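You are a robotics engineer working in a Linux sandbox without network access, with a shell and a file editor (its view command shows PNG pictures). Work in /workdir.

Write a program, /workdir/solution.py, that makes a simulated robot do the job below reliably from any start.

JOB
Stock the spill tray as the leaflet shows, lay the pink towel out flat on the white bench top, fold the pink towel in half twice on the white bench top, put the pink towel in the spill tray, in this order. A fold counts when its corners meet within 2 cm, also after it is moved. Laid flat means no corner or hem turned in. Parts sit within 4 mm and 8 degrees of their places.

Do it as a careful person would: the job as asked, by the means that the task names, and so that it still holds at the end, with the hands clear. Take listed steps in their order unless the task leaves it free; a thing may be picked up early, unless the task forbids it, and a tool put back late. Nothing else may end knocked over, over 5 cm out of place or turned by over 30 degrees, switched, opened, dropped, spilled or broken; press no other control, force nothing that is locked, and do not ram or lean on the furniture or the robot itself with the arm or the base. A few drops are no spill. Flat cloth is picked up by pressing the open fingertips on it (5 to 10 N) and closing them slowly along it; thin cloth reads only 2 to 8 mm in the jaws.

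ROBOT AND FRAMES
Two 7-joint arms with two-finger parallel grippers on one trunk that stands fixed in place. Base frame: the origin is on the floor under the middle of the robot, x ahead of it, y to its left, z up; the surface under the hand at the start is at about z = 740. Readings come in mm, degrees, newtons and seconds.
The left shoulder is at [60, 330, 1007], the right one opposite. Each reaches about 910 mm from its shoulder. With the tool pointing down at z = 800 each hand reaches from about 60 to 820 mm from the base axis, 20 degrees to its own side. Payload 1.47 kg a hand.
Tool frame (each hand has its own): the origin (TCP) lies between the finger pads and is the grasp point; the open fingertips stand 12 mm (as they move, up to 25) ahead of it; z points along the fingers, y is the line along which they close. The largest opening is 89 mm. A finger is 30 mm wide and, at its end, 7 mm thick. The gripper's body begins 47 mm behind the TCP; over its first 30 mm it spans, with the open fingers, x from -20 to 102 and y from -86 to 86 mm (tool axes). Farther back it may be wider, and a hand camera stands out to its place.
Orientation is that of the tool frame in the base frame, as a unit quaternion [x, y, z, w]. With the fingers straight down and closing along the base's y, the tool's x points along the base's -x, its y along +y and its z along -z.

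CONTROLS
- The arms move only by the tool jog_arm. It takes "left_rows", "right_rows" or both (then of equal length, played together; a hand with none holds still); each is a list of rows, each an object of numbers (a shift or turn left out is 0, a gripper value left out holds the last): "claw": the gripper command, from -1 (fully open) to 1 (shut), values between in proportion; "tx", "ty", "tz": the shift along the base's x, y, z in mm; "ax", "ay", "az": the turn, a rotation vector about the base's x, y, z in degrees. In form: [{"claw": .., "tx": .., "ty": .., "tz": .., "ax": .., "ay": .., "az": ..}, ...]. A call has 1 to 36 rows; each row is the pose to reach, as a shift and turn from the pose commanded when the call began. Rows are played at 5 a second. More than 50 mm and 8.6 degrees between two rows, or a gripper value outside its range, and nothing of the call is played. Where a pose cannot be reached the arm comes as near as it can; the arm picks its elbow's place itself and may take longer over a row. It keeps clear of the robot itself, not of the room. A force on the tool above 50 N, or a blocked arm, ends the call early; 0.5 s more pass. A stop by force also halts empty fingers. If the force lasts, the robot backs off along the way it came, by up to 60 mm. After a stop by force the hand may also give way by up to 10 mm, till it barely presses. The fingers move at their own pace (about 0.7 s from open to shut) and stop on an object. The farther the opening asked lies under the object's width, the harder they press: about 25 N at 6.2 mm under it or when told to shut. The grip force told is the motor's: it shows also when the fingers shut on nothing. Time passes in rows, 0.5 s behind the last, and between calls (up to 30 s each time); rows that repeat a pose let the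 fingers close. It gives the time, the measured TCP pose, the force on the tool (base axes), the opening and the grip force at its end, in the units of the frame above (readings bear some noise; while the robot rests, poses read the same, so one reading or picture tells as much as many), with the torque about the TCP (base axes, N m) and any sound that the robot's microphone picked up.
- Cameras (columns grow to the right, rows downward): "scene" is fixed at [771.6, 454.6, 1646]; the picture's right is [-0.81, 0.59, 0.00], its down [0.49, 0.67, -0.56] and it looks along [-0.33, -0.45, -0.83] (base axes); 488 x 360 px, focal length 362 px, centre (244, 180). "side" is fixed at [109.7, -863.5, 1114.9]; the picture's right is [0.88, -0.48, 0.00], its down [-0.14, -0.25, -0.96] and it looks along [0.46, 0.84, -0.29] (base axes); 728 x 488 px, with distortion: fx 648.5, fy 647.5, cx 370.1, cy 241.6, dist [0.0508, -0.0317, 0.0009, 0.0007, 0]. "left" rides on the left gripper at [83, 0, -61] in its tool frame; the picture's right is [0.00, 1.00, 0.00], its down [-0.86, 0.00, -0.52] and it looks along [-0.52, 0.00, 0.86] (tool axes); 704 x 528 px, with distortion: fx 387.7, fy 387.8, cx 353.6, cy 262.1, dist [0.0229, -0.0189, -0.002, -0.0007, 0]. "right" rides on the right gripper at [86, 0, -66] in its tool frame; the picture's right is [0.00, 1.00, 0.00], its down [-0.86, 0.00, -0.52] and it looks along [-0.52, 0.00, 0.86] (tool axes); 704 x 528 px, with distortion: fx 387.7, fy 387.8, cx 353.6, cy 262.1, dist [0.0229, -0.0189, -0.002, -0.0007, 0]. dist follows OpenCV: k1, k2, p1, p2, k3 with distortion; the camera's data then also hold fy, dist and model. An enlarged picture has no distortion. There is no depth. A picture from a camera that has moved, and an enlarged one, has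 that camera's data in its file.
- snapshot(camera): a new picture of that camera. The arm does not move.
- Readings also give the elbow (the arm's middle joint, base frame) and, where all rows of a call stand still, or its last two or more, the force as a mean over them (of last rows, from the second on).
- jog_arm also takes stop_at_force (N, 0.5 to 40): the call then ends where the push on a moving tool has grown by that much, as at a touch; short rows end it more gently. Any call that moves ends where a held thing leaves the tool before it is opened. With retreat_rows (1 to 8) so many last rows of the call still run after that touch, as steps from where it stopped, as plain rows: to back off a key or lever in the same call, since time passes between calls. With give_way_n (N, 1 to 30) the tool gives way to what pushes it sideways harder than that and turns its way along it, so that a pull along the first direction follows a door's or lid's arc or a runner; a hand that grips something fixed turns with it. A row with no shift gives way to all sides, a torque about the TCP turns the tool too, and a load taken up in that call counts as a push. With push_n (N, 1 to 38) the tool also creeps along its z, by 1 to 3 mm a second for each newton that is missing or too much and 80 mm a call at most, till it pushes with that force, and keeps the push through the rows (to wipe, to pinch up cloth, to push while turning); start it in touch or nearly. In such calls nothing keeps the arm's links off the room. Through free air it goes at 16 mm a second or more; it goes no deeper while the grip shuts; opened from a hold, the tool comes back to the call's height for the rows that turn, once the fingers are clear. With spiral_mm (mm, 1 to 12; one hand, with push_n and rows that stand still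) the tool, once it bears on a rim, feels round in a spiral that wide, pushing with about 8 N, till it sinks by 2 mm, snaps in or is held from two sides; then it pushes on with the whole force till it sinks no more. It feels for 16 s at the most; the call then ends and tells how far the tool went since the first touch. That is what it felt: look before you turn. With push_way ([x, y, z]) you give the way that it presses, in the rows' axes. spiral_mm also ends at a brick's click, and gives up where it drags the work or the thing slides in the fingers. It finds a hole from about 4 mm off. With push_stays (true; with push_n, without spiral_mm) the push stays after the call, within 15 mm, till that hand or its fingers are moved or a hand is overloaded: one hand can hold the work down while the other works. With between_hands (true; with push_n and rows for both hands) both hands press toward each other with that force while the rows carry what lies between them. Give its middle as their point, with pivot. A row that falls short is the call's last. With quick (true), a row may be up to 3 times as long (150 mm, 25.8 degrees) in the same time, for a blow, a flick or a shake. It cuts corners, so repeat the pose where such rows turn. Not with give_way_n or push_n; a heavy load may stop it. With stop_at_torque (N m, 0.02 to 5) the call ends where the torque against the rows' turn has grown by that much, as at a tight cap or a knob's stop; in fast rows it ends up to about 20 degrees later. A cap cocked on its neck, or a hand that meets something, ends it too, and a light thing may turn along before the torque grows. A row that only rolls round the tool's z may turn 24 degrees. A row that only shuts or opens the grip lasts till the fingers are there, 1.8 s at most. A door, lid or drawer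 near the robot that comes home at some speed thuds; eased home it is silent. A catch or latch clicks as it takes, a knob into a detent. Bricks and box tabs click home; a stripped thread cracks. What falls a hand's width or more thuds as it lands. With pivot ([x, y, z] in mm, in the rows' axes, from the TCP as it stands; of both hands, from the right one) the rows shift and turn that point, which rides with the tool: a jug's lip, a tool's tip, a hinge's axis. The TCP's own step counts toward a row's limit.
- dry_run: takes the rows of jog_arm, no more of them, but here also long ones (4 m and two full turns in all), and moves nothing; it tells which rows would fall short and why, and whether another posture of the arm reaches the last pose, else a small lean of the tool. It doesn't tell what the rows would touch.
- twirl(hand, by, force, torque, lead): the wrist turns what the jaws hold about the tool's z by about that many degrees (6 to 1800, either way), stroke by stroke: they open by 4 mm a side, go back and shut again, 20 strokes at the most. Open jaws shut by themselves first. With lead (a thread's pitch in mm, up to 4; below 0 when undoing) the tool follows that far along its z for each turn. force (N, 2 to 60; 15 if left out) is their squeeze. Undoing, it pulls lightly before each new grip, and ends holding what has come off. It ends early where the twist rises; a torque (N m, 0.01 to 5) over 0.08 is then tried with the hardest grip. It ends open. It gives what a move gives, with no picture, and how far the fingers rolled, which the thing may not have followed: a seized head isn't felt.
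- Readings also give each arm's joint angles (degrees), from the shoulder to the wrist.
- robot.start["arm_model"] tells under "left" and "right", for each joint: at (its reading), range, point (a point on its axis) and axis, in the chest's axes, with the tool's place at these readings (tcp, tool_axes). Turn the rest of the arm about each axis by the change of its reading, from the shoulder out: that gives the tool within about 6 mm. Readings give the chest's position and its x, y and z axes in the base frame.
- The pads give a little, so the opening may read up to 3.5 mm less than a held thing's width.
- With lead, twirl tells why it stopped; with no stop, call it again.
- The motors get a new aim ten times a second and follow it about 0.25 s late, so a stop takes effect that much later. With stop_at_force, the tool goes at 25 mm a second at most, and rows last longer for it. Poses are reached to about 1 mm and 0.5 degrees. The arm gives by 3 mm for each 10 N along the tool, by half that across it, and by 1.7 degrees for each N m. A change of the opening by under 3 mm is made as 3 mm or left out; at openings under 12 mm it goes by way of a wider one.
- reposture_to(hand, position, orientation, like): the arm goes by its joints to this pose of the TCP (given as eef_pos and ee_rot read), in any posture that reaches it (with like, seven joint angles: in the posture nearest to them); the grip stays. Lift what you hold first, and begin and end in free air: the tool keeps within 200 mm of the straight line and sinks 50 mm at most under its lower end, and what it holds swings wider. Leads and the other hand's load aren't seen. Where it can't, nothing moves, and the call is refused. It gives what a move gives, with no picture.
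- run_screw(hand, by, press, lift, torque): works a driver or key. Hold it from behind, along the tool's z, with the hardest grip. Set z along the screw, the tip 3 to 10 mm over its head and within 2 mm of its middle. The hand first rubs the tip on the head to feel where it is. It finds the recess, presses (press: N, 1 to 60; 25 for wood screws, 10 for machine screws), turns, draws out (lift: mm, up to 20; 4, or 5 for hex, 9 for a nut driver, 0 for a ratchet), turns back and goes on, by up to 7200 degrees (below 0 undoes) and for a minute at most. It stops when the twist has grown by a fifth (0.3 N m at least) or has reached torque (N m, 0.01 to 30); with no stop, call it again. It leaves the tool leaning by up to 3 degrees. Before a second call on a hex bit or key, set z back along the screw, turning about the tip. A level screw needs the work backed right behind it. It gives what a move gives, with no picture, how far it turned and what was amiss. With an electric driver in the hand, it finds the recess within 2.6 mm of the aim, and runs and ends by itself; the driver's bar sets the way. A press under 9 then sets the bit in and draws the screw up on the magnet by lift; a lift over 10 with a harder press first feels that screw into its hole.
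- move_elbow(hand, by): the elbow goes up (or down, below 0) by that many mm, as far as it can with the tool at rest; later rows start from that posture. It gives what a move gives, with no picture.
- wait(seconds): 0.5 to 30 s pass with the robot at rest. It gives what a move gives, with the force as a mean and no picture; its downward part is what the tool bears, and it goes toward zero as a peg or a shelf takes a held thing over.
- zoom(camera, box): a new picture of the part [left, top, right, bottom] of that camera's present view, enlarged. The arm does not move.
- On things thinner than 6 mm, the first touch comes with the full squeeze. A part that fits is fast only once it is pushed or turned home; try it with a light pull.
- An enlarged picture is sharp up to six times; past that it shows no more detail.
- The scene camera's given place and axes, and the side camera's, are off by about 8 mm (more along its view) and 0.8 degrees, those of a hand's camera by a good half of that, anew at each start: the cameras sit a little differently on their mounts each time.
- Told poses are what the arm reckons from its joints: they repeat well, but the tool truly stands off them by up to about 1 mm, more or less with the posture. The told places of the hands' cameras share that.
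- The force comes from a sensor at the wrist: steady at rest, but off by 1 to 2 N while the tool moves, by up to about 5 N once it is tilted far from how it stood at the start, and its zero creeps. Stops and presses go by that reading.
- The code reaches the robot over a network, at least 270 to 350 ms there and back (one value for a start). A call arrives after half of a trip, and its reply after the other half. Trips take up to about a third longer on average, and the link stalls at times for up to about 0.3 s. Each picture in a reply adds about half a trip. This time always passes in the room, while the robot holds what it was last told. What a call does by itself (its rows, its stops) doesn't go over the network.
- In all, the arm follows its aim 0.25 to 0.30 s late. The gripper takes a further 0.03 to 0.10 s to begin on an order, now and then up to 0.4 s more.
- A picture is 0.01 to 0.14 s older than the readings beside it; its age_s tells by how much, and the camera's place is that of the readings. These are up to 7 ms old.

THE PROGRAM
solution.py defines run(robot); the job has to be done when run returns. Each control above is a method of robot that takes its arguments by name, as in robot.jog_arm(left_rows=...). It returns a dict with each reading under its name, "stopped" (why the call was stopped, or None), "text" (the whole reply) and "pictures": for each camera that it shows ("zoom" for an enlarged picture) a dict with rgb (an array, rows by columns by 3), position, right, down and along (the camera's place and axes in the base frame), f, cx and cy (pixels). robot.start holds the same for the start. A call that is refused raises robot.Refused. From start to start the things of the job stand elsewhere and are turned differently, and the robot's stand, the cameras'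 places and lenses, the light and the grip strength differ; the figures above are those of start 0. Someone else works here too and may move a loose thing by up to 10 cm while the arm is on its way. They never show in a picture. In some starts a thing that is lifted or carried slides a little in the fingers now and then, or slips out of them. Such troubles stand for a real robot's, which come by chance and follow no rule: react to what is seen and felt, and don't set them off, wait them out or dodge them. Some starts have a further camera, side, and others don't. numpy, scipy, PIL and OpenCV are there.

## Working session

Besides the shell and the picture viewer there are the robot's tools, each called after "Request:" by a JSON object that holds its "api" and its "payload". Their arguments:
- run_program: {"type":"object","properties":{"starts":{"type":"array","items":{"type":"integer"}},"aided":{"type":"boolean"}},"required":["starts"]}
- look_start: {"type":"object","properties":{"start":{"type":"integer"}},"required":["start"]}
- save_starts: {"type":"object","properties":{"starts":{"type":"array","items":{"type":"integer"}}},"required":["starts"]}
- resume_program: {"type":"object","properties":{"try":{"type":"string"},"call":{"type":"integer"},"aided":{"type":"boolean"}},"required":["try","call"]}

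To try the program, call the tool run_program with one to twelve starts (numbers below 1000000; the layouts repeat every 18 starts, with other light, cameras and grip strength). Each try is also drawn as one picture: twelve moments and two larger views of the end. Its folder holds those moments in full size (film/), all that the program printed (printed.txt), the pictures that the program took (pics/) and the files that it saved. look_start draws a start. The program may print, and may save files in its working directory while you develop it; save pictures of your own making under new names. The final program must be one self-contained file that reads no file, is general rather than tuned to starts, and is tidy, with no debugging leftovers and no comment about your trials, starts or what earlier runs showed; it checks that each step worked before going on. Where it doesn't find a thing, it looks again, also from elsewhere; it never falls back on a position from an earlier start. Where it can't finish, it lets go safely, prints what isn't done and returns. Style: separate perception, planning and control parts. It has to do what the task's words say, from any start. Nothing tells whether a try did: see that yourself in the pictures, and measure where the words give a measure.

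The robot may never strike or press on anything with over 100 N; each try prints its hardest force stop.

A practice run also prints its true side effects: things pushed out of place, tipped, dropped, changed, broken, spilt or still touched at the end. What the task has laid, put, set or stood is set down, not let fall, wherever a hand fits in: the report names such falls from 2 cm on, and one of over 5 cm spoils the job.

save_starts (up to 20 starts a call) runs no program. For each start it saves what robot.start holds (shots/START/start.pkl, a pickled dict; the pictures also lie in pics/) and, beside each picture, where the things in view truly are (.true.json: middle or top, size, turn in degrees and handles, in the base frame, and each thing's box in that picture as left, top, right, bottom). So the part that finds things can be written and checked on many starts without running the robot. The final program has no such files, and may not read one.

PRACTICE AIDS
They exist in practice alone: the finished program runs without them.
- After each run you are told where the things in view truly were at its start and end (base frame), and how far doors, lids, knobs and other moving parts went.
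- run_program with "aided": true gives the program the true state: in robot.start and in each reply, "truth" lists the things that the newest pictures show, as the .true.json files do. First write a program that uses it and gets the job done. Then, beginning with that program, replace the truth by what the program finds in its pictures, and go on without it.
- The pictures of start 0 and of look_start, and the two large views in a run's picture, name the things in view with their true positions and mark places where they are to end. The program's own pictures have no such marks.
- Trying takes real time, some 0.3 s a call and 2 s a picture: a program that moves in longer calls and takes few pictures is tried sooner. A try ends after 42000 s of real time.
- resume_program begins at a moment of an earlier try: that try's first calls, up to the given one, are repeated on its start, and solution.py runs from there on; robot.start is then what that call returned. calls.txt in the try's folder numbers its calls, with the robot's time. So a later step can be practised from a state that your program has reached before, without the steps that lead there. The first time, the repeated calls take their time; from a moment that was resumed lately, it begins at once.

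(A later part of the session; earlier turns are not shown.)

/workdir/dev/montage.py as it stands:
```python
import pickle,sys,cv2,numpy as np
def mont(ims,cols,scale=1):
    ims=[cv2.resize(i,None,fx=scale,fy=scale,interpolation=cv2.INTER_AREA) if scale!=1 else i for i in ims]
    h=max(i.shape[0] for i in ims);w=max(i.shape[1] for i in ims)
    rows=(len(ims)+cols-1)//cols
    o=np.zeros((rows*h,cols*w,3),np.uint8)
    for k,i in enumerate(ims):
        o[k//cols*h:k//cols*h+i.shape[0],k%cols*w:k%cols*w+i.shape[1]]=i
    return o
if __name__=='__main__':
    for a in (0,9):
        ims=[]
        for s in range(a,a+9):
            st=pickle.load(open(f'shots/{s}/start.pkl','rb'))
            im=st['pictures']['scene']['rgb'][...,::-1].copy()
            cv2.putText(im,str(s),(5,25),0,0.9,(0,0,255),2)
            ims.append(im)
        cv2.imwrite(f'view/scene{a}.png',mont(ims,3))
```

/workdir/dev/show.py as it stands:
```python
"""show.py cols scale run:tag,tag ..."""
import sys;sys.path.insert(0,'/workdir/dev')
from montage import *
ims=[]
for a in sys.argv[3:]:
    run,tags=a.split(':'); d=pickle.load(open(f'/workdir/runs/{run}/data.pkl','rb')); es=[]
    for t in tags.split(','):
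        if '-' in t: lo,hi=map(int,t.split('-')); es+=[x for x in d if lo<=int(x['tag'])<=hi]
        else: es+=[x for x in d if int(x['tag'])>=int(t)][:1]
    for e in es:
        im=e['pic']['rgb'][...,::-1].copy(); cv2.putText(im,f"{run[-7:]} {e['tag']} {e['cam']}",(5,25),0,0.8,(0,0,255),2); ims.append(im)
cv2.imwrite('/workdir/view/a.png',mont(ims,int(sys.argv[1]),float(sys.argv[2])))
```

Request:
{"api": "run_program", "payload": {"starts": [24,25,26,27,28,29,30,31,32,33,34,35], "aided": true}}

```text
start 24: the program ran to its end; ended at 417 s after 215 calls; force stops 0; side effects: none; picture: runs/073_start24/film.png
truly, at the start (base frame, mm): spill tray middle [459.0, -249.0, 756.0], turned 113.0 degrees; disinfectant bottle middle [452.0, 320.0, 796.0], turned -176.0 degrees; absorbent shaker middle [687.0, 292.0, 785.0], turned 66.0 degrees; glove pack middle [488.0, 69.0, 782.0], turned 42.0 degrees; waste bag roll middle [359.0, 245.0, 787.0], turned -103.0 degrees; wipe pack middle [509.0, -20.0, 777.0], turned -80.0 degrees; pink towel middle [352.0, 43.0, 759.0], its own corners [[378.0, 67.0, 743.0], [414.0, -67.0, 743.0], [264.0, -63.0, 743.0], [337.0, 101.0, 777.0]], 33% lying open; white bench top top [578.0, -80.0, 740.0], turned -90.0 degrees; spill tray top [491.0, -235.0, 744.0], turned 113.0 degrees; leaflet middle [750.0, -210.0, 873.0], turned -91.0 degrees
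truly, at the end (base frame, mm): spill tray middle [459.0, -249.0, 756.0], turned 113.0 degrees; disinfectant bottle middle [407.0, -378.0, 800.0], turned -123.0 degrees; absorbent shaker middle [587.0, -78.0, 764.0], turned -48.0 degrees; glove pack middle [488.0, 69.0, 782.0], turned 42.0 degrees; waste bag roll middle [359.0, 245.0, 787.0], turned -103.0 degrees; wipe pack middle [509.0, -20.0, 777.0], turned -80.0 degrees; pink towel middle [352.0, 43.0, 759.0], its own corners [[378.0, 67.0, 743.0], [414.0, -67.0, 743.0], [264.0, -63.0, 743.0], [337.0, 101.0, 777.0]], 33% lying open; white bench top top [578.0, -80.0, 740.0], turned -90.0 degrees; spill tray top [491.0, -235.0, 744.0], turned 113.0 degrees; leaflet middle [756.0, -211.0, 873.0], turned -92.0 degrees

start 25: the program ran to its end; ended at 1484 s after 610 calls; force stops 0; side effects: none; picture: runs/073_start25/film.png
truly, at the start (base frame, mm): spill tray middle [535.0, -371.0, 756.0], turned 117.0 degrees; disinfectant bottle middle [429.0, 226.0, 796.0], turned 31.0 degrees; absorbent shaker middle [671.0, 198.0, 785.0], turned -61.0 degrees; glove pack middle [837.0, 176.0, 782.0], turned -168.0 degrees; waste bag roll middle [572.0, -154.0, 787.0], turned -56.0 degrees; wipe pack middle [577.0, 311.0, 777.0], turned -154.0 degrees; pink towel middle [522.0, 19.0, 760.0], its own corners [[540.0, 43.0, 743.0], [610.0, -70.0, 743.0], [456.0, -109.0, 743.0], [522.0, 76.0, 806.0]], 33% lying open; white bench top top [678.0, -130.0, 740.0], turned -90.0 degrees; spill tray top [565.0, -355.0, 744.0], turned 117.0 degrees
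truly, at the end (base frame, mm): spill tray middle [535.0, -371.0, 756.0], turned 117.0 degrees; disinfectant bottle middle [491.0, -501.0, 800.0], turned 88.0 degrees; absorbent shaker middle [466.0, -453.0, 789.0], turned -3.0 degrees; glove pack middle [443.0, -408.0, 786.0], turned -63.0 degrees; waste bag roll middle [424.0, -372.0, 791.0], turned -44.0 degrees; wipe pack middle [403.0, -329.0, 781.0], turned -63.0 degrees; pink towel middle [564.0, -351.0, 756.0], its own corners [[461.0, -321.0, 755.0], [456.0, -293.0, 748.0], [472.0, -290.0, 757.0], [479.0, -291.0, 765.0]], 28% lying open; white bench top top [678.0, -130.0, 740.0], turned -90.0 degrees; spill tray top [565.0, -355.0, 744.0], turned 117.0 degrees; leaflet middle [865.0, -363.0, 873.0], turned -91.0 degrees

start 26: the program ran to its end; ended at 1519 s after 649 calls; force stops 0; side effects: none; picture: runs/073_start26/film.png
truly, at the start (base frame, mm): spill tray middle [554.0, -505.0, 756.0], turned -27.0 degrees; disinfectant bottle middle [822.0, 119.0, 796.0], turned 69.0 degrees; absorbent shaker middle [655.0, 259.0, 785.0], turned 141.0 degrees; glove pack middle [398.0, 232.0, 782.0], turned 106.0 degrees; waste bag roll middle [607.0, 343.0, 787.0], turned 57.0 degrees; wipe pack middle [687.0, 168.0, 777.0], turned 147.0 degrees; pink towel middle [465.0, -22.0, 759.0], its own corners [[483.0, -9.0, 743.0], [546.0, -127.0, 743.0], [380.0, -135.0, 743.0], [472.0, 124.0, 743.0]], 36% lying open; white bench top top [678.0, -130.0, 740.0], turned -90.0 degrees; spill tray top [539.0, -536.0, 744.0], turned -27.0 degrees
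truly, at the end (base frame, mm): spill tray middle [554.0, -505.0, 756.0], turned -27.0 degrees; disinfectant bottle middle [512.0, -373.0, 800.0], turned -17.0 degrees; absorbent shaker middle [563.0, -399.0, 789.0], turned 84.0 degrees; glove pack middle [606.0, -420.0, 786.0], turned -27.0 degrees; waste bag roll middle [643.0, -440.0, 791.0], turned -30.0 degrees; wipe pack middle [686.0, -462.0, 781.0], turned 63.0 degrees; pink towel middle [485.0, 251.0, 748.0], its own corners [[366.0, 395.0, 746.0], [455.0, 71.0, 743.0], [492.0, 46.0, 743.0], [371.0, 394.0, 751.0]], 48% lying open; white bench top top [678.0, -130.0, 740.0], turned -90.0 degrees; spill tray top [539.0, -536.0, 744.0], turned -27.0 degrees

start 27: the program ran to its end; ended at 1560 s after 656 calls; force stops 0; side effects: none; picture: runs/073_start27/film.png
truly, at the start (base frame, mm): spill tray middle [578.0, -310.0, 756.0], turned 1.0 degrees; disinfectant bottle middle [434.0, 280.0, 796.0], turned -34.0 degrees; absorbent shaker middle [378.0, 50.0, 785.0], turned -171.0 degrees; glove pack middle [555.0, 99.0, 782.0], turned -133.0 degrees; waste bag roll middle [645.0, -96.0, 787.0], turned 115.0 degrees; wipe pack middle [609.0, 207.0, 777.0], turned -59.0 degrees; pink towel middle [479.0, -63.0, 760.0], its own corners [[503.0, -29.0, 743.0], [553.0, -155.0, 743.0], [384.0, -171.0, 743.0], [480.0, -6.0, 794.0]], 30% lying open; white bench top top [678.0, -180.0, 740.0], turned -90.0 degrees; spill tray top [578.0, -345.0, 744.0], turned 1.0 degrees
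truly, at the end (base frame, mm): spill tray middle [578.0, -310.0, 756.0], turned 1.0 degrees; disinfectant bottle middle [480.0, -214.0, 800.0], turned -93.0 degrees; absorbent shaker middle [534.0, -212.0, 789.0], turned 72.0 degrees; glove pack middle [585.0, -212.0, 786.0], turned -179.0 degrees; waste bag roll middle [626.0, -211.0, 791.0], turned 85.0 degrees; wipe pack middle [672.0, -211.0, 781.0], turned -89.0 degrees; pink towel middle [512.0, 89.0, 743.0], its own corners [[697.0, -53.0, 743.0], [321.0, -45.0, 746.0], [330.0, 232.0, 743.0], [705.0, 223.0, 743.0]], 100% lying open; white bench top top [678.0, -180.0, 740.0], turned -90.0 degrees; spill tray top [578.0, -345.0, 744.0], turned 1.0 degrees; leaflet middle [896.0, -266.0, 873.0], turned -84.0 degrees; reagent jar cap middle [948.0, 430.0, 837.0], turned -75.0 degrees; reagent jar middle [948.0, 430.0, 791.0], turned -75.0 degrees

start 28: the program ran to its end; ended at 1625 s after 717 calls; force stops 0; side effects: none; picture: runs/073_start28/film.png
truly, at the start (base frame, mm): spill tray middle [552.0, -402.0, 756.0], turned 26.0 degrees; disinfectant bottle middle [763.0, 202.0, 796.0], turned -31.0 degrees; absorbent shaker middle [660.0, 171.0, 785.0], turned 12.0 degrees; glove pack middle [433.0, 369.0, 782.0], turned -27.0 degrees; waste bag roll middle [824.0, 286.0, 787.0], turned -118.0 degrees; wipe pack middle [688.0, 39.0, 777.0], turned -21.0 degrees; pink towel middle [449.0, -66.0, 760.0], its own corners [[476.0, -41.0, 743.0], [507.0, -177.0, 743.0], [361.0, -170.0, 743.0], [433.0, -14.0, 794.0]], 32% lying open; white bench top top [678.0, -130.0, 740.0], turned -90.0 degrees; spill tray top [566.0, -433.0, 744.0], turned 26.0 degrees; leaflet middle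 [870.0, -298.0, 873.0], turned -95.0 degrees
truly, at the end (base frame, mm): spill tray middle [552.0, -402.0, 756.0], turned 26.0 degrees; disinfectant bottle middle [423.0, -355.0, 800.0], turned -65.0 degrees; absorbent shaker middle [472.0, -332.0, 789.0], turned -23.0 degrees; glove pack middle [516.0, -310.0, 786.0], turned -154.0 degrees; waste bag roll middle [554.0, -292.0, 791.0], turned -150.0 degrees; wipe pack middle [596.0, -272.0, 781.0], turned -64.0 degrees; pink towel middle [457.0, 219.0, 758.0], its own corners [[461.0, 64.0, 743.0], [514.0, 172.0, 750.0], [521.0, 326.0, 745.0], [468.0, 155.0, 743.0]], 35% lying open; white bench top top [678.0, -130.0, 740.0], turned -90.0 degrees; spill tray top [566.0, -433.0, 744.0], turned 26.0 degrees

start 29: the program ran to its end; ended at 1498 s after 605 calls; force stops 0; side effects: none; picture: runs/073_start29/film.png
truly, at the start (base frame, mm): spill tray middle [464.0, -403.0, 756.0], turned -169.0 degrees; disinfectant bottle middle [457.0, 301.0, 796.0], turned 32.0 degrees; absorbent shaker middle [670.0, 161.0, 785.0], turned 103.0 degrees; glove pack middle [444.0, 178.0, 782.0], turned 90.0 degrees; waste bag roll middle [262.0, 197.0, 787.0], turned 137.0 degrees; wipe pack middle [628.0, -170.0, 777.0], turned 75.0 degrees; pink towel middle [339.0, 33.0, 761.0], its own corners [[352.0, 64.0, 743.0], [411.0, -63.0, 743.0], [251.0, -76.0, 743.0], [391.0, 77.0, 787.0]], 28% lying open; white bench top top [578.0, -80.0, 740.0], turned -90.0 degrees; spill tray top [457.0, -369.0, 744.0], turned -169.0 degrees; leaflet middle [767.0, -200.0, 873.0], turned -89.0 degrees
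truly, at the end (base frame, mm): spill tray middle [464.0, -403.0, 756.0], turned -169.0 degrees; disinfectant bottle middle [578.0, -481.0, 800.0], turned -31.0 degrees; absorbent shaker middle [523.0, -491.0, 789.0], turned 69.0 degrees; glove pack middle [475.0, -501.0, 786.0], turned 12.0 degrees; waste bag roll middle [434.0, -510.0, 791.0], turned -121.0 degrees; wipe pack middle [389.0, -518.0, 781.0], turned 101.0 degrees; pink towel middle [423.0, 210.0, 752.0], its own corners [[410.0, 287.0, 743.0], [380.0, 28.0, 743.0], [375.0, 78.0, 743.0], [457.0, 398.0, 744.0]], 47% lying open; white bench top top [578.0, -80.0, 740.0], turned -90.0 degrees; spill tray top [457.0, -369.0, 744.0], turned -169.0 degrees

start 30: the program ran to its end; ended at 1521 s after 626 calls; force stops 0; side effects: none; picture: runs/073_start30/film.png
truly, at the start (base frame, mm): spill tray middle [457.0, -449.0, 756.0], turned -4.0 degrees; disinfectant bottle middle [473.0, 359.0, 796.0], turned -40.0 degrees; absorbent shaker middle [567.0, 18.0, 785.0], turned -109.0 degrees; glove pack middle [610.0, 305.0, 782.0], turned 158.0 degrees; waste bag roll middle [338.0, 252.0, 787.0], turned -167.0 degrees; wipe pack middle [596.0, 129.0, 777.0], turned 128.0 degrees; pink towel middle [391.0, 61.0, 760.0], its own corners [[408.0, 85.0, 743.0], [495.0, -24.0, 743.0], [322.0, -46.0, 743.0], [365.0, 104.0, 793.0]], 33% lying open; white bench top top [578.0, -80.0, 740.0], turned -90.0 degrees; spill tray top [455.0, -484.0, 744.0], turned -4.0 degrees; leaflet middle [754.0, -289.0, 873.0], turned -99.0 degrees
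truly, at the end (base frame, mm): spill tray middle [457.0, -449.0, 756.0], turned -4.0 degrees; disinfectant bottle middle [369.0, -344.0, 800.0], turned -69.0 degrees; absorbent shaker middle [425.0, -348.0, 789.0], turned -140.0 degrees; waste bag roll middle [514.0, -355.0, 791.0], turned 114.0 degrees; wipe pack middle [562.0, -358.0, 781.0], turned 86.0 degrees; pink towel middle [446.0, -488.0, 756.0], its own corners [[349.0, -533.0, 762.0], [350.0, -562.0, 757.0], [353.0, -560.0, 748.0], [366.0, -541.0, 763.0]], 28% lying open; white bench top top [578.0, -80.0, 740.0], turned -90.0 degrees; spill tray top [455.0, -484.0, 744.0], turned -4.0 degrees; leaflet middle [754.0, -289.0, 873.0], turned -99.0 degrees; filter paper carton middle [848.0, -660.0, 754.0], turned -90.0 degrees

start 31: the program ran to its end; ended at 1342 s after 578 calls; force stops 0; side effects: none; picture: runs/073_start31/film.png
truly, at the start (base frame, mm): spill tray middle [446.0, -359.0, 756.0], turned -130.0 degrees; disinfectant bottle middle [592.0, 127.0, 796.0], turned 109.0 degrees; absorbent shaker middle [351.0, 292.0, 785.0], turned -172.0 degrees; glove pack middle [300.0, 142.0, 782.0], turned -68.0 degrees; waste bag roll middle [553.0, -38.0, 787.0], turned -175.0 degrees; wipe pack middle [468.0, 178.0, 777.0], turned -111.0 degrees; pink towel middle [449.0, 3.0, 758.0], its own corners [[464.0, 27.0, 743.0], [524.0, -104.0, 743.0], [376.0, -128.0, 744.0], [425.0, 167.0, 743.0]], 39% lying open; white bench top top [578.0, -130.0, 740.0], turned -90.0 degrees; spill tray top [419.0, -337.0, 744.0], turned -130.0 degrees
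truly, at the end (base frame, mm): spill tray middle [446.0, -359.0, 756.0], turned -130.0 degrees; disinfectant bottle middle [582.0, -350.0, 800.0], turned -51.0 degrees; absorbent shaker middle [547.0, -391.0, 789.0], turned -17.0 degrees; glove pack middle [516.0, -430.0, 786.0], turned 50.0 degrees; waste bag roll middle [487.0, -462.0, 791.0], turned 69.0 degrees; wipe pack middle [459.0, -498.0, 781.0], turned 50.0 degrees; pink towel middle [455.0, 87.0, 743.0], its own corners [[637.0, -58.0, 745.0], [267.0, -43.0, 743.0], [271.0, 235.0, 743.0], [648.0, 216.0, 743.0]], 100% lying open; white bench top top [578.0, -130.0, 740.0], turned -90.0 degrees; spill tray top [419.0, -337.0, 744.0], turned -130.0 degrees; leaflet middle [758.0, -350.0, 873.0], turned -90.0 degrees; reagent jar middle [848.0, 480.0, 791.0], turned -75.0 degrees

start 32: the program ran to its end; ended at 1546 s after 633 calls; force stops 0; side effects: none; picture: runs/073_start32/film.png
truly, at the start (base frame, mm): spill tray middle [505.0, -258.0, 756.0], turned -137.0 degrees; disinfectant bottle middle [738.0, 168.0, 796.0], turned 45.0 degrees; absorbent shaker middle [656.0, 280.0, 785.0], turned -133.0 degrees; glove pack middle [563.0, 265.0, 782.0], turned -66.0 degrees; waste bag roll middle [554.0, 115.0, 787.0], turned 132.0 degrees; wipe pack middle [584.0, -6.0, 777.0], turned 27.0 degrees; pink towel middle [417.0, 122.0, 761.0], its own corners [[442.0, 144.0, 743.0], [466.0, 2.0, 743.0], [324.0, 16.0, 743.0], [449.0, 182.0, 783.0]], 32% lying open; white bench top top [628.0, 20.0, 740.0], turned -90.0 degrees; spill tray top [482.0, -233.0, 744.0], turned -137.0 degrees; leaflet middle [843.0, -113.0, 873.0], turned -82.0 degrees
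truly, at the end (base frame, mm): spill tray middle [505.0, -258.0, 756.0], turned -137.0 degrees; disinfectant bottle middle [641.0, -266.0, 800.0], turned -3.0 degrees; absorbent shaker middle [604.0, -302.0, 789.0], turned 44.0 degrees; glove pack middle [566.0, -336.0, 786.0], turned 42.0 degrees; waste bag roll middle [535.0, -365.0, 791.0], turned -50.0 degrees; wipe pack middle [501.0, -397.0, 781.0], turned -137.0 degrees; pink towel middle [377.0, 174.0, 753.0], its own corners [[304.0, 265.0, 743.0], [306.0, 264.0, 755.0], [307.0, 248.0, 764.0], [354.0, 241.0, 743.0]], 26% lying open; white bench top top [628.0, 20.0, 740.0], turned -90.0 degrees; spill tray top [482.0, -233.0, 744.0], turned -137.0 degrees

start 33: the program ran to its end; ended at 1612 s after 689 calls; force stops 0; side effects: none; picture: runs/073_start33/film.png
truly, at the start (base frame, mm): spill tray middle [538.0, -334.0, 756.0], turned -130.0 degrees; disinfectant bottle middle [740.0, 359.0, 796.0], turned 106.0 degrees; absorbent shaker middle [540.0, 405.0, 785.0], turned -6.0 degrees; glove pack middle [709.0, 100.0, 782.0], turned 134.0 degrees; waste bag roll middle [598.0, 318.0, 787.0], turned 146.0 degrees; wipe pack middle [408.0, 303.0, 777.0], turned -12.0 degrees; pink towel middle [490.0, 32.0, 761.0], its own corners [[502.0, 70.0, 743.0], [590.0, -48.0, 743.0], [444.0, -83.0, 743.0], [509.0, 66.0, 805.0]], 28% lying open; white bench top top [678.0, -30.0, 740.0], turned -90.0 degrees; spill tray top [511.0, -312.0, 744.0], turned -130.0 degrees
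truly, at the end (base frame, mm): spill tray middle [538.0, -334.0, 756.0], turned -130.0 degrees; disinfectant bottle middle [677.0, -323.0, 800.0], turned -84.0 degrees; absorbent shaker middle [641.0, -365.0, 789.0], turned 164.0 degrees; glove pack middle [608.0, -403.0, 786.0], turned -130.0 degrees; waste bag roll middle [582.0, -435.0, 791.0], turned -44.0 degrees; wipe pack middle [551.0, -470.0, 781.0], turned 140.0 degrees; pink towel middle [447.0, 112.0, 753.0], its own corners [[501.0, 51.0, 743.0], [388.0, 318.0, 746.0], [485.0, 206.0, 743.0], [330.0, -15.0, 746.0]], 41% lying open; white bench top top [678.0, -30.0, 740.0], turned -90.0 degrees; spill tray top [512.0, -312.0, 744.0], turned -130.0 degrees

start 34: the program ran to its end; ended at 1565 s after 671 calls; force stops 0; side effects: none; picture: runs/073_start34/film.png
truly, at the start (base frame, mm): spill tray middle [452.0, -265.0, 756.0], turned -165.0 degrees; disinfectant bottle middle [445.0, 347.0, 796.0], turned -126.0 degrees; absorbent shaker middle [334.0, 213.0, 785.0], turned -38.0 degrees; glove pack middle [512.0, 107.0, 782.0], turned -18.0 degrees; waste bag roll middle [591.0, 297.0, 787.0], turned 66.0 degrees; wipe pack middle [630.0, 408.0, 777.0], turned 57.0 degrees; pink towel middle [329.0, 55.0, 761.0], its own corners [[349.0, 77.0, 743.0], [401.0, -48.0, 743.0], [264.0, -56.0, 743.0], [294.0, 205.0, 786.0]], 34% lying open; white bench top top [578.0, -80.0, 740.0], turned -90.0 degrees; spill tray top [443.0, -232.0, 744.0], turned -165.0 degrees; leaflet middle [768.0, -247.0, 873.0], turned -98.0 degrees
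truly, at the end (base frame, mm): spill tray middle [452.0, -265.0, 756.0], turned -165.0 degrees; disinfectant bottle middle [569.0, -335.0, 800.0], turned -174.0 degrees; absorbent shaker middle [518.0, -350.0, 789.0], turned -98.0 degrees; glove pack middle [469.0, -363.0, 786.0], turned 15.0 degrees; waste bag roll middle [429.0, -374.0, 791.0], turned 20.0 degrees; wipe pack middle [385.0, -386.0, 781.0], turned 15.0 degrees; pink towel middle [365.0, 197.0, 747.0], its own corners [[468.0, 291.0, 746.0], [315.0, -37.0, 763.0], [525.0, 111.0, 744.0], [316.0, 417.0, 743.0]], 58% lying open; white bench top top [578.0, -80.0, 740.0], turned -90.0 degrees; spill tray top [443.0, -232.0, 744.0], turned -165.0 degrees

start 35: the program ran to its end; ended at 379 s after 205 calls; force stops 0; side effects: none; picture: runs/073_start35/film.png
truly, at the start (base frame, mm): spill tray middle [438.0, -263.0, 756.0], turned -85.0 degrees; disinfectant bottle middle [719.0, 172.0, 796.0], turned 117.0 degrees; absorbent shaker middle [451.0, 370.0, 785.0], turned 145.0 degrees; glove pack middle [488.0, 143.0, 782.0], turned -14.0 degrees; waste bag roll middle [466.0, 234.0, 787.0], turned -75.0 degrees; wipe pack middle [340.0, 345.0, 777.0], turned -148.0 degrees; pink towel middle [379.0, 37.0, 760.0], its own corners [[403.0, 72.0, 743.0], [453.0, -55.0, 743.0], [284.0, -71.0, 743.0], [380.0, 94.0, 794.0]], 30% lying open; white bench top top [578.0, -80.0, 740.0], turned -90.0 degrees; spill tray top [404.0, -267.0, 744.0], turned -85.0 degrees; leaflet middle [728.0, -194.0, 873.0], turned -97.0 degrees
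truly, at the end (base frame, mm): spill tray middle [438.0, -263.0, 756.0], turned -85.0 degrees; disinfectant bottle middle [528.0, -158.0, 800.0], turned -13.0 degrees; absorbent shaker middle [533.0, -213.0, 789.0], turned -9.0 degrees; glove pack middle [538.0, -263.0, 786.0], turned -85.0 degrees; waste bag roll middle [563.0, -107.0, 756.0], turned 50.0 degrees; wipe pack middle [340.0, 345.0, 777.0], turned -148.0 degrees; pink towel middle [379.0, 37.0, 760.0], its own corners [[403.0, 72.0, 743.0], [453.0, -55.0, 743.0], [284.0, -71.0, 743.0], [380.0, 94.0, 794.0]], 30% lying open; white bench top top [578.0, -80.0, 740.0], turned -90.0 degrees; spill tray top [404.0, -267.0, 744.0], turned -85.0 degrees; leaflet middle [728.0, -195.0, 873.0], turned -97.0 degrees
```

```bash
cd /workdir && for s in 24 35; do grep -A40 "left the tool" runs/073_start$s/log.txt | cut -c1-170 | grep -v "fit_tray\|refine_tray\|File\|^    " | head -32; echo; done; cat src/q_stock.py
```

```text
  [90] stopped: stopped in row 18 (right hand): the held thing left the tool; the commanded pose is now th
  [95 t188] measure ('right', 'absorben', '[-3.  -5.8  0.3] 0.0 LYING -144 | z735 tilt90')
  [100 t200] measure ('left', 'absorben', '[0.9 1.2 0.3] 0.0 LYING -138 | z735 tilt90')
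  [102 t202] measure ('left', 'absorben', '[-0.8 -0.1  0.3] 0.0 LYING -138 | z735 tilt90')
  [107 t212] take ('left', True, 'lean', 0, False)
  [109] stopped: stopped in row 13 (left hand): the force on the tool changed by as much as was asked; the 
  [111 t221] relay [1.5 0.7 0.5] 0.0 LYING -138 | z735 tilt90
  [113 t224] measure ('left', 'absorben', '[-1.2 -0.3  0.3] 0.0 LYING 42 | z735 tilt90')
  [113 t224] take ('left', False, 'lean', 15, False)
  [115 t226] measure ('left', 'absorben', '[-1.1 -0.4  0.3] 0.0 LYING 42 | z735 tilt90')
  [117 t228] measure ('left', 'absorben', '[-0.4 -0.   0.3] 0.0 LYING -138 | z735 tilt90')
  [122 t239] take ('left', True, 'lean', 15, False)
  [124] stopped: stopped in row 13 (left hand): the force on the tool changed by as much as was asked; the 
  [126 t248] relay [-0.8 -0.4  0.3] 0.0 LYING 41 | z735 tilt90
  [128 t250] measure ('left', 'absorben', '[-1.3 -0.   0.3] 0.0 LYING 42 | z735 tilt90')
  [130 t252] measure ('left', 'absorben', '[-0.6  0.5  0.3] 0.0 LYING -138 | z735 tilt90')
  [135 t262] take ('left', True, 'lean', 15, False)
  [137] stopped: stopped in row 13 (left hand): the force on the tool changed by as much as was asked; the 
  [139 t272] relay [-1.3  0.4  0.3] 0.0 LYING 42 | z735 tilt90
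  [141 t274] measure ('left', 'absorben', '[-1.5 -0.1  0.3] 0.0 LYING 42 | z735 tilt90')
  [143 t276] measure ('left', 'absorben', '[-1.6 -0.1  0.3] 0.0 LYING -138 | z735 tilt90')
  [148 t287] take ('left', True, 'lean', 15, False)
  [150] stopped: stopped in row 12 (left hand): the force on the tool changed by as much as was asked; the 
  [152 t296] relay [-1.1 -0.5  0.5] 0.0 LYING 42 | z735 tilt90
  [154 t298] measure ('left', 'absorben', '[-1.5 -0.4  0.3] 0.0 LYING 42 | z735 tilt90')
  [156 t300] measure ('left', 'absorben', '[-1.4 -0.   0.3] 0.0 LYING -138 | z735 tilt90')
  [161 t310] take ('left', True, 'lean', 15, False)
  [163] stopped: stopped in row 11 (left hand): the force on the tool changed by as much as was asked; the 
  [165 t319] relay [-1.6 -1.2  0.4] 0.0 LYING 41 | z735 tilt90
  [167 t321] measure ('left', 'absorben', '[-1.3  0.2  0.3] 0.0 LYING 42 | z735 tilt90')
  [169 t323] measure ('left', 'absorben', '[-0.9  0.3  0.3] 0.0 LYING -138 | z735 tilt90')
  [174 t333] take ('left', True, 'lean', 15, False)

  [144] stopped: stopped in row 17 (right hand): the held thing left the tool; the commanded pose is now th
  [149 t300] measure ('right', 'waste ba', '[ 0.3 -0.8  0. ] 0.0 LYING -42 | z737 tilt90')
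  [149 t300] make_room None
  [155 t308] search [ 0.4 -1.   0. ] 0.0 LYING 138 | z737 tilt90
  [155 t308] make_room None
  [160 t315] search [ 0.2 -0.7  0. ] 0.0 LYING -42 | z737 tilt90
  [160 t315] make_room None
  [165 t321] search [ 0.4 -0.6  0. ] 0.0 LYING -42 | z737 tilt90
  [165 t321] make_room None
  [170 t327] search [ 0.5 -0.6  0. ] 0.0 LYING 138 | z737 tilt90
  [170 t327] make_room None
  [175 t334] search [ 0.1 -0.8  0. ] 0.0 LYING -42 | z737 tilt90
  [175 t334] make_room None
  [180 t340] search [ 0.8 -0.6  0. ] 0.0 LYING 138 | z737 tilt90
  [180 t340] make_room None
  [185 t347] search [ 0.2 -0.7  0. ] 0.0 LYING -42 | z737 tilt90
  [185 t347] make_room None
  [190 t355] search [ 0.4 -0.5  0. ] 0.0 LYING 138 | z737 tilt90
  [190 t355] make_room None
  [195 t362] search [ 1.3 -0.8  0. ] 0.0 LYING 138 | z737 tilt90
  [195 t362] make_room None
  [200 t370] search [ 0.3 -0.8  0. ] 0.0 LYING 138 | z737 tilt90
  [200 t370] make_room None
  [205 t378] search [ 0.4 -0.6  0. ] 0.0 LYING 138 | z737 tilt90
  [205 t378] make_room None
Traceback (most recent call last):
<run_path>.Trouble: the waste bag roll is not in its pocket
REAL 294 {'jog_arm': 193, 'reposture_to': 28, 'snapshot': 54} 69 pics



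# ======================================================================================
# The job: stocking the tray
# ======================================================================================

PECKS = 2.3 * np.array([(0, 0), (1, 0), (-1, 0), (0, 1), (0, -1), (1, 1), (-1, -1), (1, -1), (-1, 1), (2, 0), (-2, 0)])


class Stocker:
    def __init__(self, worker):
        self.worker, self.rig, self.world = worker, worker.rig, worker.world

    def stock(self, item):
        """Seat an item in its pocket; if it cannot be taken for that as it is, first set it where it can."""
        for _ in range(14):
            if item in self.world.stocked:
                return
            if item not in self.world.loose:
                self.search(item)
            direct = grasps(self.world, "right", item, self.world.loose[item], for_pocket=True)
            if not direct:
                if not self.shift(item):
                    self.make_room(item)
                continue
            grasp = self.take(item, direct[0], True)
            if grasp is not None:
                self.seat(item, grasp)
        raise Trouble(f"the {item.name} is not in its pocket")

    def shift(self, item):
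        """Have either hand set the item down in a better place. False if neither can get at it."""
        options = [grasp for hand in HANDS for grasp in grasps(self.world, hand, item, self.world.loose[item])]
        grasp = self.take(item, min(options, key=lambda option: option.cost), False) if options else None
        if grasp is not None:
            self.relay(item, grasp)
        return bool(options)

    def make_room(self, item):
        """Set aside a neighbour of an item that no hand can get at; failing that, have it looked for again."""
        loose = self.world.loose
        distances = {other: norm(frame.pos - loose[item].pos) for other, frame in loose.items() if other != item}
        if not any(self.shift(other) for other in sorted(distances, key=distances.get) if distances[other] < 170):
            del loose[item]

    def search(self, item):
        for hand in sorted(HANDS, key=lambda h: self.rig.is_at(h, parking(h))):
            self.worker.note_things(self.worker.sweep(hand) + [self.rig.look("scene")], [item], fallen=True)
            if item in self.world.loose:
                return
        raise Trouble(f"the {item.name} was not found")

    def measure(self, hand, item):
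        """Look at an item from where the hand is and note it as stocked, loose or lost. Returns a loose one's pose."""
        view = self.rig.look(hand)
        self.world.loose.pop(item, None)
        self.follow_others(view)
        if is_seated(view, item, self.world.pocket(item)):
            self.world.stocked.append(item)
            return None
        for score, frame in spot_item(view, item, self.world.levels_at, fallen=True)[:3]:
            share = score - 0.05
            if frame.is_upright:
                frame, share = fit_top(view, item, frame)
            if score > 0.55 and share > 0.5:
                self.world.loose[item] = frame
                return frame
        return None

    def follow_others(self, view):
        """Note where loose items that the picture shows clearly have been moved to."""
        for item, before in self.world.loose.items():
            for score, frame in spot_item(view, item, self.world.levels_at, fallen=True)[:1]:
                if score > 0.8 and 12 < norm(item_middle(item, frame) - item_middle(item, before)) < 130:
                    self.world.loose[item] = frame

    def take(self, item, grasp, for_pocket):
        """Look, close in and grip. Returns the grasp as made, or None if the item was not as expected."""
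        hand, expected = grasp.hand, self.world.loose[item]
        self.worker.go(hand, grasp.backed_off(LOOK_BACK), FULL_OPENING)
        frame = self.measure(hand, item)
        if frame is None or norm(frame.pos - expected.pos) > 20:
            return None
        options = [option for option in grasps(self.world, hand, item, frame, for_pocket)
                   if turn_between(option.pose, grasp.pose) < 25]
        if not options:
            return None
        grasp = min(options, key=lambda option: turn_between(option.pose, grasp.pose))
        self.rig.move(hand, grasp.backed_off(LOOK_BACK), grasp.backed_off(item.height - item.grip_height + 36.0))
        again = self.measure(hand, item)
        if again is not None and norm(item_middle(item, again) - item_middle(item, frame)) < 7:
            if not self.rig.move(hand, grasp.pose, opening=grasp.opening, stop_at_force=7):
                self.rig.settle(hand, grasp.pose)
                self.rig.grip({hand: grasp.width + 6})
                self.rig.grip({hand: grasp.width - 7})
                if self.holds(grasp):
                    return grasp
            self.rig.grip({hand: grasp.opening})
        self.rig.move(hand, grasp.backed_off(LOOK_BACK))
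        return None

    def holds(self, grasp):
        return abs(self.rig.opening(grasp.hand) - grasp.width + 0.5) < 3.5

    def carry(self, item, grasp, goal):
        """Take the held item to a pose. If it is lost on the way, rise and look for it."""
        self.worker.go(grasp.hand, goal, load=grasp.held.to_base(item_solid(item)), but=[item])
        return self.still_holds(item, grasp)

    def still_holds(self, item, grasp):
        if self.holds(grasp):
            return True
        pose = self.rig.pose(grasp.hand)
        self.rig.move(grasp.hand, drawn_in(grasp.hand, pose.shifted(60 * UP)), opening=grasp.opening)
        self.worker.look_from_above(grasp.hand, viewing(grasp.hand, at_height(pose.pos, BENCH_Z), 400, pose.yaw))
        self.measure(grasp.hand, item)
        return False

    def as_held(self, item, grasp):
        """The grasp as it now is, seen by the hand's camera."""
        return replace(grasp, pose=self.rig.pose(grasp.hand),
                       held=spot_in_hand(self.rig.look(grasp.hand), item, grasp.held))

    def relay(self, item, grasp):
        """Set the held item down where the right hand can take it better."""
        hand = grasp.hand
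        goal = next(relay_poses(self.world, item, grasp), grasp.pose)
        if not self.carry(item, grasp, goal.shifted(50 * UP)):
            return
        self.rig.move(hand, goal.shifted(-12 * UP), stop_at_force=3, speed=25)
        if self.still_holds(item, grasp):
            self.rig.grip({hand: grasp.opening})
            grasp = replace(grasp, pose=self.rig.pose(hand))
            frame = grasp.pose.carrying(grasp.held)
            self.world.loose[item] = resting(item, item_middle(item, frame)[:2], frame.axes)
            self.rig.move(hand, grasp.backed_off(LOOK_BACK))

    def check_tray(self, item, grasp):
        """Refine the tray's place from a picture past the held item. False if the tray is no longer there."""
        view = self.rig.look("right")
        hiding = self.world.stocked_solids() + [view.hand_pose.carrying(grasp.held).to_base(item_solid(item))]
        tray = refine_tray(view, self.world.tray, hiding)
        self.world.tray = tray or self.world.tray
        return tray is not None

    def bring_to_pocket(self, item, grasp):
        """Bring the held item over its pocket, along the rack's free part. Returns the grasp as it then is, or None."""
        over = pocket_pose(self.world, item).shifted((TRAY_TOP - TRAY_FLOOR + 50) * UP)
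        if not self.carry(item, grasp, over.shifted(35 * heading(self.world.tray.yaw))):
            return None
        if not self.check_tray(item, grasp):
            self.relay(item, replace(grasp, pose=self.rig.pose("right")))
            self.world.tray = self.worker.find_tray()
            return None
        self.rig.move("right", pocket_pose(self.world, item).at_z(over.pos[2]), speed=60)
        return self.as_held(item, grasp) if self.still_holds(item, grasp) else None

    def seat(self, item, grasp):
        """Put the held item in its pocket and look at it there; if it will not go in, set it down again."""
        now = self.bring_to_pocket(item, grasp)
        if now is None:
            return
        swung = now.held.axes[:, 2] @ grasp.held.axes[:, 2] < 0.999
        if swung or not self.insert(item, grasp):
            if self.still_holds(item, now):
                self.relay(item, replace(now, pose=self.rig.pose("right")))
            return
        self.rig.grip({"right": grasp.width + 16})
        self.rig.move("right", self.rig.pose("right").at_z(TRAY_FLOOR + item.grip_height + LOOK_BACK + 15))
        self.rig.grip({"right": FULL_OPENING})
        self.measure("right", item)

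    def insert(self, item, grasp):
        """Lower the item till it bears; while that is on the pocket's rim, lift it and try beside. False if in vain."""
        seated = pocket_pose(self.world, item)
        over = z = self.rig.pose("right").pos[2]
        for offset in PECKS:
            goal = seated.shifted(turn2(self.world.tray.yaw) @ offset)
            self.rig.move("right", self.rig.pose("right").at_z(z), goal.at_z(z), goal.at_z(z), speed=40)
            self.rig.move("right", goal.shifted(-6 * UP), stop_at_force=4, speed=25)
            pose = self.rig.pose("right")
            if not self.holds(grasp):
                return True
            if pose.pos[2] < goal.pos[2] + 12 or pose.carrying(self.as_held(item, grasp).held).pos[2] < TRAY_FLOOR + 14:
                return True
            z = pose.pos[2] + 6
        self.rig.move("right", self.rig.pose("right").at_z(over))
        return False
```

```bash
cd /workdir && sed -n 176,295p src/h_plan.py; cat dev/sq.py
```

```text
LOOK_BACK = 115.0
LEANS = (0, 10, -10, 18, -18, 26, -26, 34, 42)


@dataclass(frozen=True)
class Grasp:
    """A hand's pose on an item; held is the item's pose in the tool frame."""
    hand: str
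    pose: Pose
    width: float
    held: Frame
    cost: float = 0.0

    @property
    def opening(self):
        return min(self.width + 34.0, 89.0)

    def backed_off(self, distance):
        return self.pose.shifted(-distance * self.pose.axes[:, 2])

    def pose_for(self, frame, near_yaw):
        """The hand's pose that brings the held item to this pose."""
        axes = frame.axes @ self.held.axes.T
        return Pose.from_axes(frame.pos - axes @ self.held.pos, axes, near_yaw)


def upright_holds(item, frame, leans):
    """Place, yaw, lean, width and cost of each way to hold an upright item."""
    if item.is_round:
        sides = [(yaw, item.size[0]) for yaw in np.arange(0.0, 360.0, 15.0)]
    else:
        sides = [(frame.yaw + 90 * k, item.size[(k + 1) % 2]) for k in range(4)]
    return [(frame.to_base((item.grip_height + abs(lean) / 4) * UP), yaw, lean * heading(yaw), width,
             abs(lean) + 10 * (lean < 0)) for (yaw, width), lean in itertools.product(sides, leans)]


def lying_holds(item, frame):
    """The same for a lying item: from its top end at a slant, to stand it up, or else from above, to turn it;
    where the arm does not reach that far, leaning across it."""
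    level = frame.to_base(item_solid(item))[:, 2].min()
    width = item.size[-1 if abs(frame.axes[2, 0]) > 0.7 else 0]
    ways = [(0.62, 0, -52, 0), (0.62, 0, -44, 10)]
    ways += [(share, turn, lean, 100 - lean / 3 + 50 * abs(share - 0.5))
             for share in (0.3, 0.5, 0.66) for turn in (0, 180) for lean in (0, -15, -30)]
    spots = [frame.to_base(way[0] * item.height * UP) for way in ways]
    holds = [(at_height(spot, max(spot[2], level + 30)), frame.yaw + turn, lean * heading(frame.yaw + turn), width, cost)
             for spot, (_, turn, lean, cost) in zip(spots, ways)]
    for share, yaw, way in itertools.product((0.5, 0.3), (frame.yaw, frame.yaw + 180), (50, 90, 130, -50, -90, -130)):
        spot = frame.to_base(share * item.height * UP)
        lean = 20 * heading(yaw + way) / abs(heading(way)[1])
        fingers = Pose(spot, yaw, lean).axes[:, 2]
        holds.append((spot + (level + 34 - spot[2]) / fingers[2] * fingers, yaw, lean, width, 150 + norm(lean) - share))
    return holds


def grasps(world, hand, item, frame, for_pocket=False):
    """Ways for a hand to take an item, best first; for the pocket, only those from straight above that fit it."""
    hard = Obstacles(world.solids(but=[item], towel=False))
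    soft = Obstacles(world.solids(but=[item]))
    if frame.is_upright:
        holds = upright_holds(item, frame, (0,) if for_pocket else LEANS)
    else:
        holds = [] if for_pocket else lying_holds(item, frame)
    found = []
    for pos, yaw, lean, width, cost in holds:
        pose = Pose(pos, wound(hand, pos, yaw), lean)
        grasp = Grasp(hand, pose, width, pose.relative(frame))
        if for_pocket and width != item.size[-1]:
            continue
        if not all(can_take(hand, p) for p in (pose, pose.shifted(60 * UP), grasp.backed_off(LOOK_BACK))):
            continue
        swept = np.array([grasp.backed_off(d).to_base(hand_points(grasp.opening)) for d in (0, 30, 70, LOOK_BACK)])
        gap = hard.gap(swept)
        if gap > 4:
            cost += 2 * max(25 - gap, 0) + max(10 - soft.gap(swept), 0) + abs(pose.yaw - middle_yaw(hand, pos)) / 40
            found.append(replace(grasp, cost=cost))
    return sorted(found, key=lambda grasp: grasp.cost)


def pocket_pose(world, item):
    """The right hand's pose with the item seated: fingers across the rack, camera where it has most room."""
    pos = world.pocket(item).to_base(item.grip_height * UP)
    obstacles = Obstacles(world.solids(but=[item], towel=False, tray=False))
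    options = []
    for turn in (180.0, 0.0):
        pose = Pose(pos, wound("right", pos, world.tray.yaw + turn))
        if can_take("right", pose):
            options.append((obstacles.gap(pose.to_base(hand_points(item.size[-1] + 16))), pose))
    if not options:
        raise Trouble(f"the pocket of the {item.name} is out of reach")
    return max(options, key=lambda option: min(option[0], 7.0))[1]


def relay_poses(world, item, grasp):
    """Poses that set the held item down free on the bench, within the right hand's reach, best first.

    It is set upright if the hand can lean that far, and else laid with its top toward that hand's shoulder.
    """
    axes = grasp.pose.carrying(grasp.held).axes
    righting = turn_onto(axes[:, 2], UP)
    can_stand = (righting @ grasp.pose.axes)[2, 2] < -0.62
    others = [hull_of(solid[:, :2]) for solid in world.solids(but=[item], tray=False) + [tray_solid(world.tray)]]
    spots = LevelMap((world.front_x + 70, -420), (720, 330), 20.0).points.reshape(-1, 2)
    room = np.min([outside_by(outline, spots) for outline in others], 0) - (item.radius if can_stand else 90)
    way = np.linalg.norm(spots - grasp.pose.pos[:2], axis=1)
    obstacles = Obstacles(world.solids(but=[item], towel=False))
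    points = hand_points(grasp.opening)
    for index in np.argsort(way / 12 - np.minimum(room, 75)):
        xy = spots[index]
        if room[index] < 15 or not in_reach("right", Pose(at_height(xy + 12 * unit(xy), 940.0), 0.0)):
            continue
        first = 0.0 if can_stand else bearing(SHOULDER["right"][:2] - xy) - bearing(axes[:, 2])
        for turn in first + np.array([0, -30, 30, -60, 60, -90, 90]):
            goal = resting(item, xy, turn3(turn * UP) @ (righting @ axes if can_stand else axes))
            pose = grasp.pose_for(goal, middle_yaw(grasp.hand, xy))
            if (can_take(grasp.hand, pose) and in_reach(grasp.hand, pose.shifted(100 * UP))
                    and pose.to_base(points)[:, 2].min() > BENCH_Z + 2
                    and obstacles.gap([pose.shifted(z * UP).to_base(points) for z in (0, 50, 100)]) > 12):
                yield pose
                break
"""sq.py runs : one compact line per start of the towel steps"""
import re,sys,glob
for run in [r for a in sys.argv[1:] for r in sorted(glob.glob('/workdir/runs/'+a),key=lambda r:int(r.split('start')[1]))]:
    log=open(run+'/log.txt').read(); out=[]
    for l in log[log.find('STATE'):].splitlines():
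        m=re.search(r'\[(\d+) t\d+\] observe f(\d) cover (\S+).*sides \[(.*?)\] mis \[(.*?)\] dbt (\S+)',l)
        if m:
            rel=re.search(r'REL (.*)',l); c=float(m[3])
            out.append('\n   @%s f%s %s m%s %s'%(m[1],m[2],','.join(m[4].split()),','.join(m[5].split()),rel[1].replace(' ','') if rel else '') if m[2]!='0' else '@%s:%s'%(m[1],m[3][1:] if c<1 else m[3])+('(m%s d%s)'%(','.join(m[5].split()),m[6]) if c>0.93 else '')); continue
        m=re.search(r'take( FAILED)? \{(.*?)\}',l)
        if m: out.append(('FAIL' if m[1] else '')+'['+' '.join(re.findall(r"'(\d@\d+)'",m[2]))+']'); continue
        m=re.search(r"stretch \('span', (\d+), 'side', (\S)",l)
        if m: out.append('s'+m[1]+('-' if m[2]=='-' else '+')); continue
        if 'shake_out' in l: out.append('TRAIL')
        elif 'LOST' in l: out.append('LOST'+''.join(re.findall(r"'(\w)': \(0\.",l)))
        elif 'scoop' in l and ' t' in l: out.append('scoop'+l.split('scoop')[1].split(',')[0][2:])
        elif re.search(r"press \{'\w': \(0\.",l): out.append('miss')
        elif re.search('Error|Trouble|Refused|DONE',l) and not l.startswith('  '): out.append(l[:60] if 'DONE' not in l else 'DONE')
    print(run.split('start')[1]+':',*out)
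```

```bash
cd /workdir && grep -h "^mounts" runs/073_start{24,35}/log.txt | cut -c1-250; grep -n "def leaflet_solid" -A10 src/b_things.py; grep -n "LEAFLET" src/b_things.py | head -4; sed -n 1,22p dev/t15.py; python dev/show.py 2 0.8 073_start24:95,113 073_start35:149,160
```

```text
mounts {'left': [0.23, -0.04, -0.31, -4.47, 2.92, -3.92], 'right': [0.12, -0.06, -0.29, -3.55, -2.19, -6.83]} tray [0.5 0. ] 0.2 z740 tilt0 leaf [ 2. -4.] -1.0 z740 tilt0 218.0 49.0
mounts {'left': [-0.1, -0.57, 0.25, -3.5, -3.31, 6.15], 'right': [-0.51, 0.34, 0.78, 2.15, 3.3, -2.52]} tray [ 0.5 -0. ] 0.2 z740 tilt0 leaf [ 0. -4.] -1.0 z740 tilt0 220.0 51.6
85:def leaflet_solid():
86-    board = on_leaflet(rectangle((LEAFLET_FOOT[0], LEAFLET_BOARD), (0, LEAFLET_BOARD / 2)))
87-    return np.vstack([board, at_height(rectangle(LEAFLET_FOOT), BENCH_Z)])
88-
89-
90-def prism(outline, low, high):
91-    return np.vstack([at_height(outline, low), at_height(outline, high)])
92-
93-
94-def item_body(item):
95-    """The corners of an item below its neck, in its own frame."""
72:LEAFLET_FOOT = (420.0, 193.0)
73:LEAFLET_BOARD = 300.0
74:LEAFLET_SLOPE = 62.0
75:LEAFLET_PICTURES = [(along, up) for along in (-152.0, -51.0, 50.0, 151.0) for up in (55.0, 186.0)]
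exec(open('/workdir/dev/t3.py').read().split("if __name__")[0])
import re,time
def world_of(run):
    st=eval(re.search(r'STATE (.*)',open(run+'/log.txt').read()).group(1))
    return World(Place(np.array(st[0][:2]),st[0][2]),Place(np.array(st[1][:2]),st[1][2]),st[2],None,{},list(KIT))
def rect_cloth(m,size,yaw):
    o=along_outline(Place(np.array(m,float),yaw).to_base(rectangle(size)),2.0)[0]; return Cloth(o,np.ones(len(o),bool))
if __name__=='__main__':
  for run in sorted(glob.glob('runs/027_start*'))+['runs/026_start%d'%k for k in (1,3,4,6,12)]:
    d=pickle.load(open(f'{run}/data.pkl','rb')); e=d[-2]; v=dview(e,e['mount']); C=np.array(tdict(e['truth'])['pink towel']['own_corners'])
    W=world_of(run); c=spot_cloth(v); t0=time.time(); room=Room(W); h=choose_hold(room,c,[])
    wh=lambda p:'%d@%d'%(np.linalg.norm(C[:,:2]-p[:2],axis=1).argmin(),np.linalg.norm(C[:,:2]-p[:2],axis=1).min())
    out=[run[-7:],W.front_x,h and ([wh(p.pos) for p in h.pinches.values()],round(h.line.span),round(h.line.way),h.side),'%.1fs'%(time.time()-t0)]
    if h:
      for side in (1,-1):
        hh=replace(h,side=side,yaws={'left':180-45*side-(0 if side>0 else 0)-90*0+(0 if side>0 else -180),'right':45*side-360+(0 if side>0 else 180)}) if side!=h.side else h
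        for span in (226,326):
            a,b=laying(room,hh,span); out.append((side,span,a[-1].way,round(norm((a[-1].middle-b[-1].middle)[:2])),b[-1].middle[:2].round().astype(int).tolist()))
      m=b[-1].middle[:2]+hh.side*across(heading(b[-1].way))*125
      p1=first_fold(room,rect_cloth(m,(376,276),b[-1].way))
      out.append(p1 is not None)
      if p1:
```

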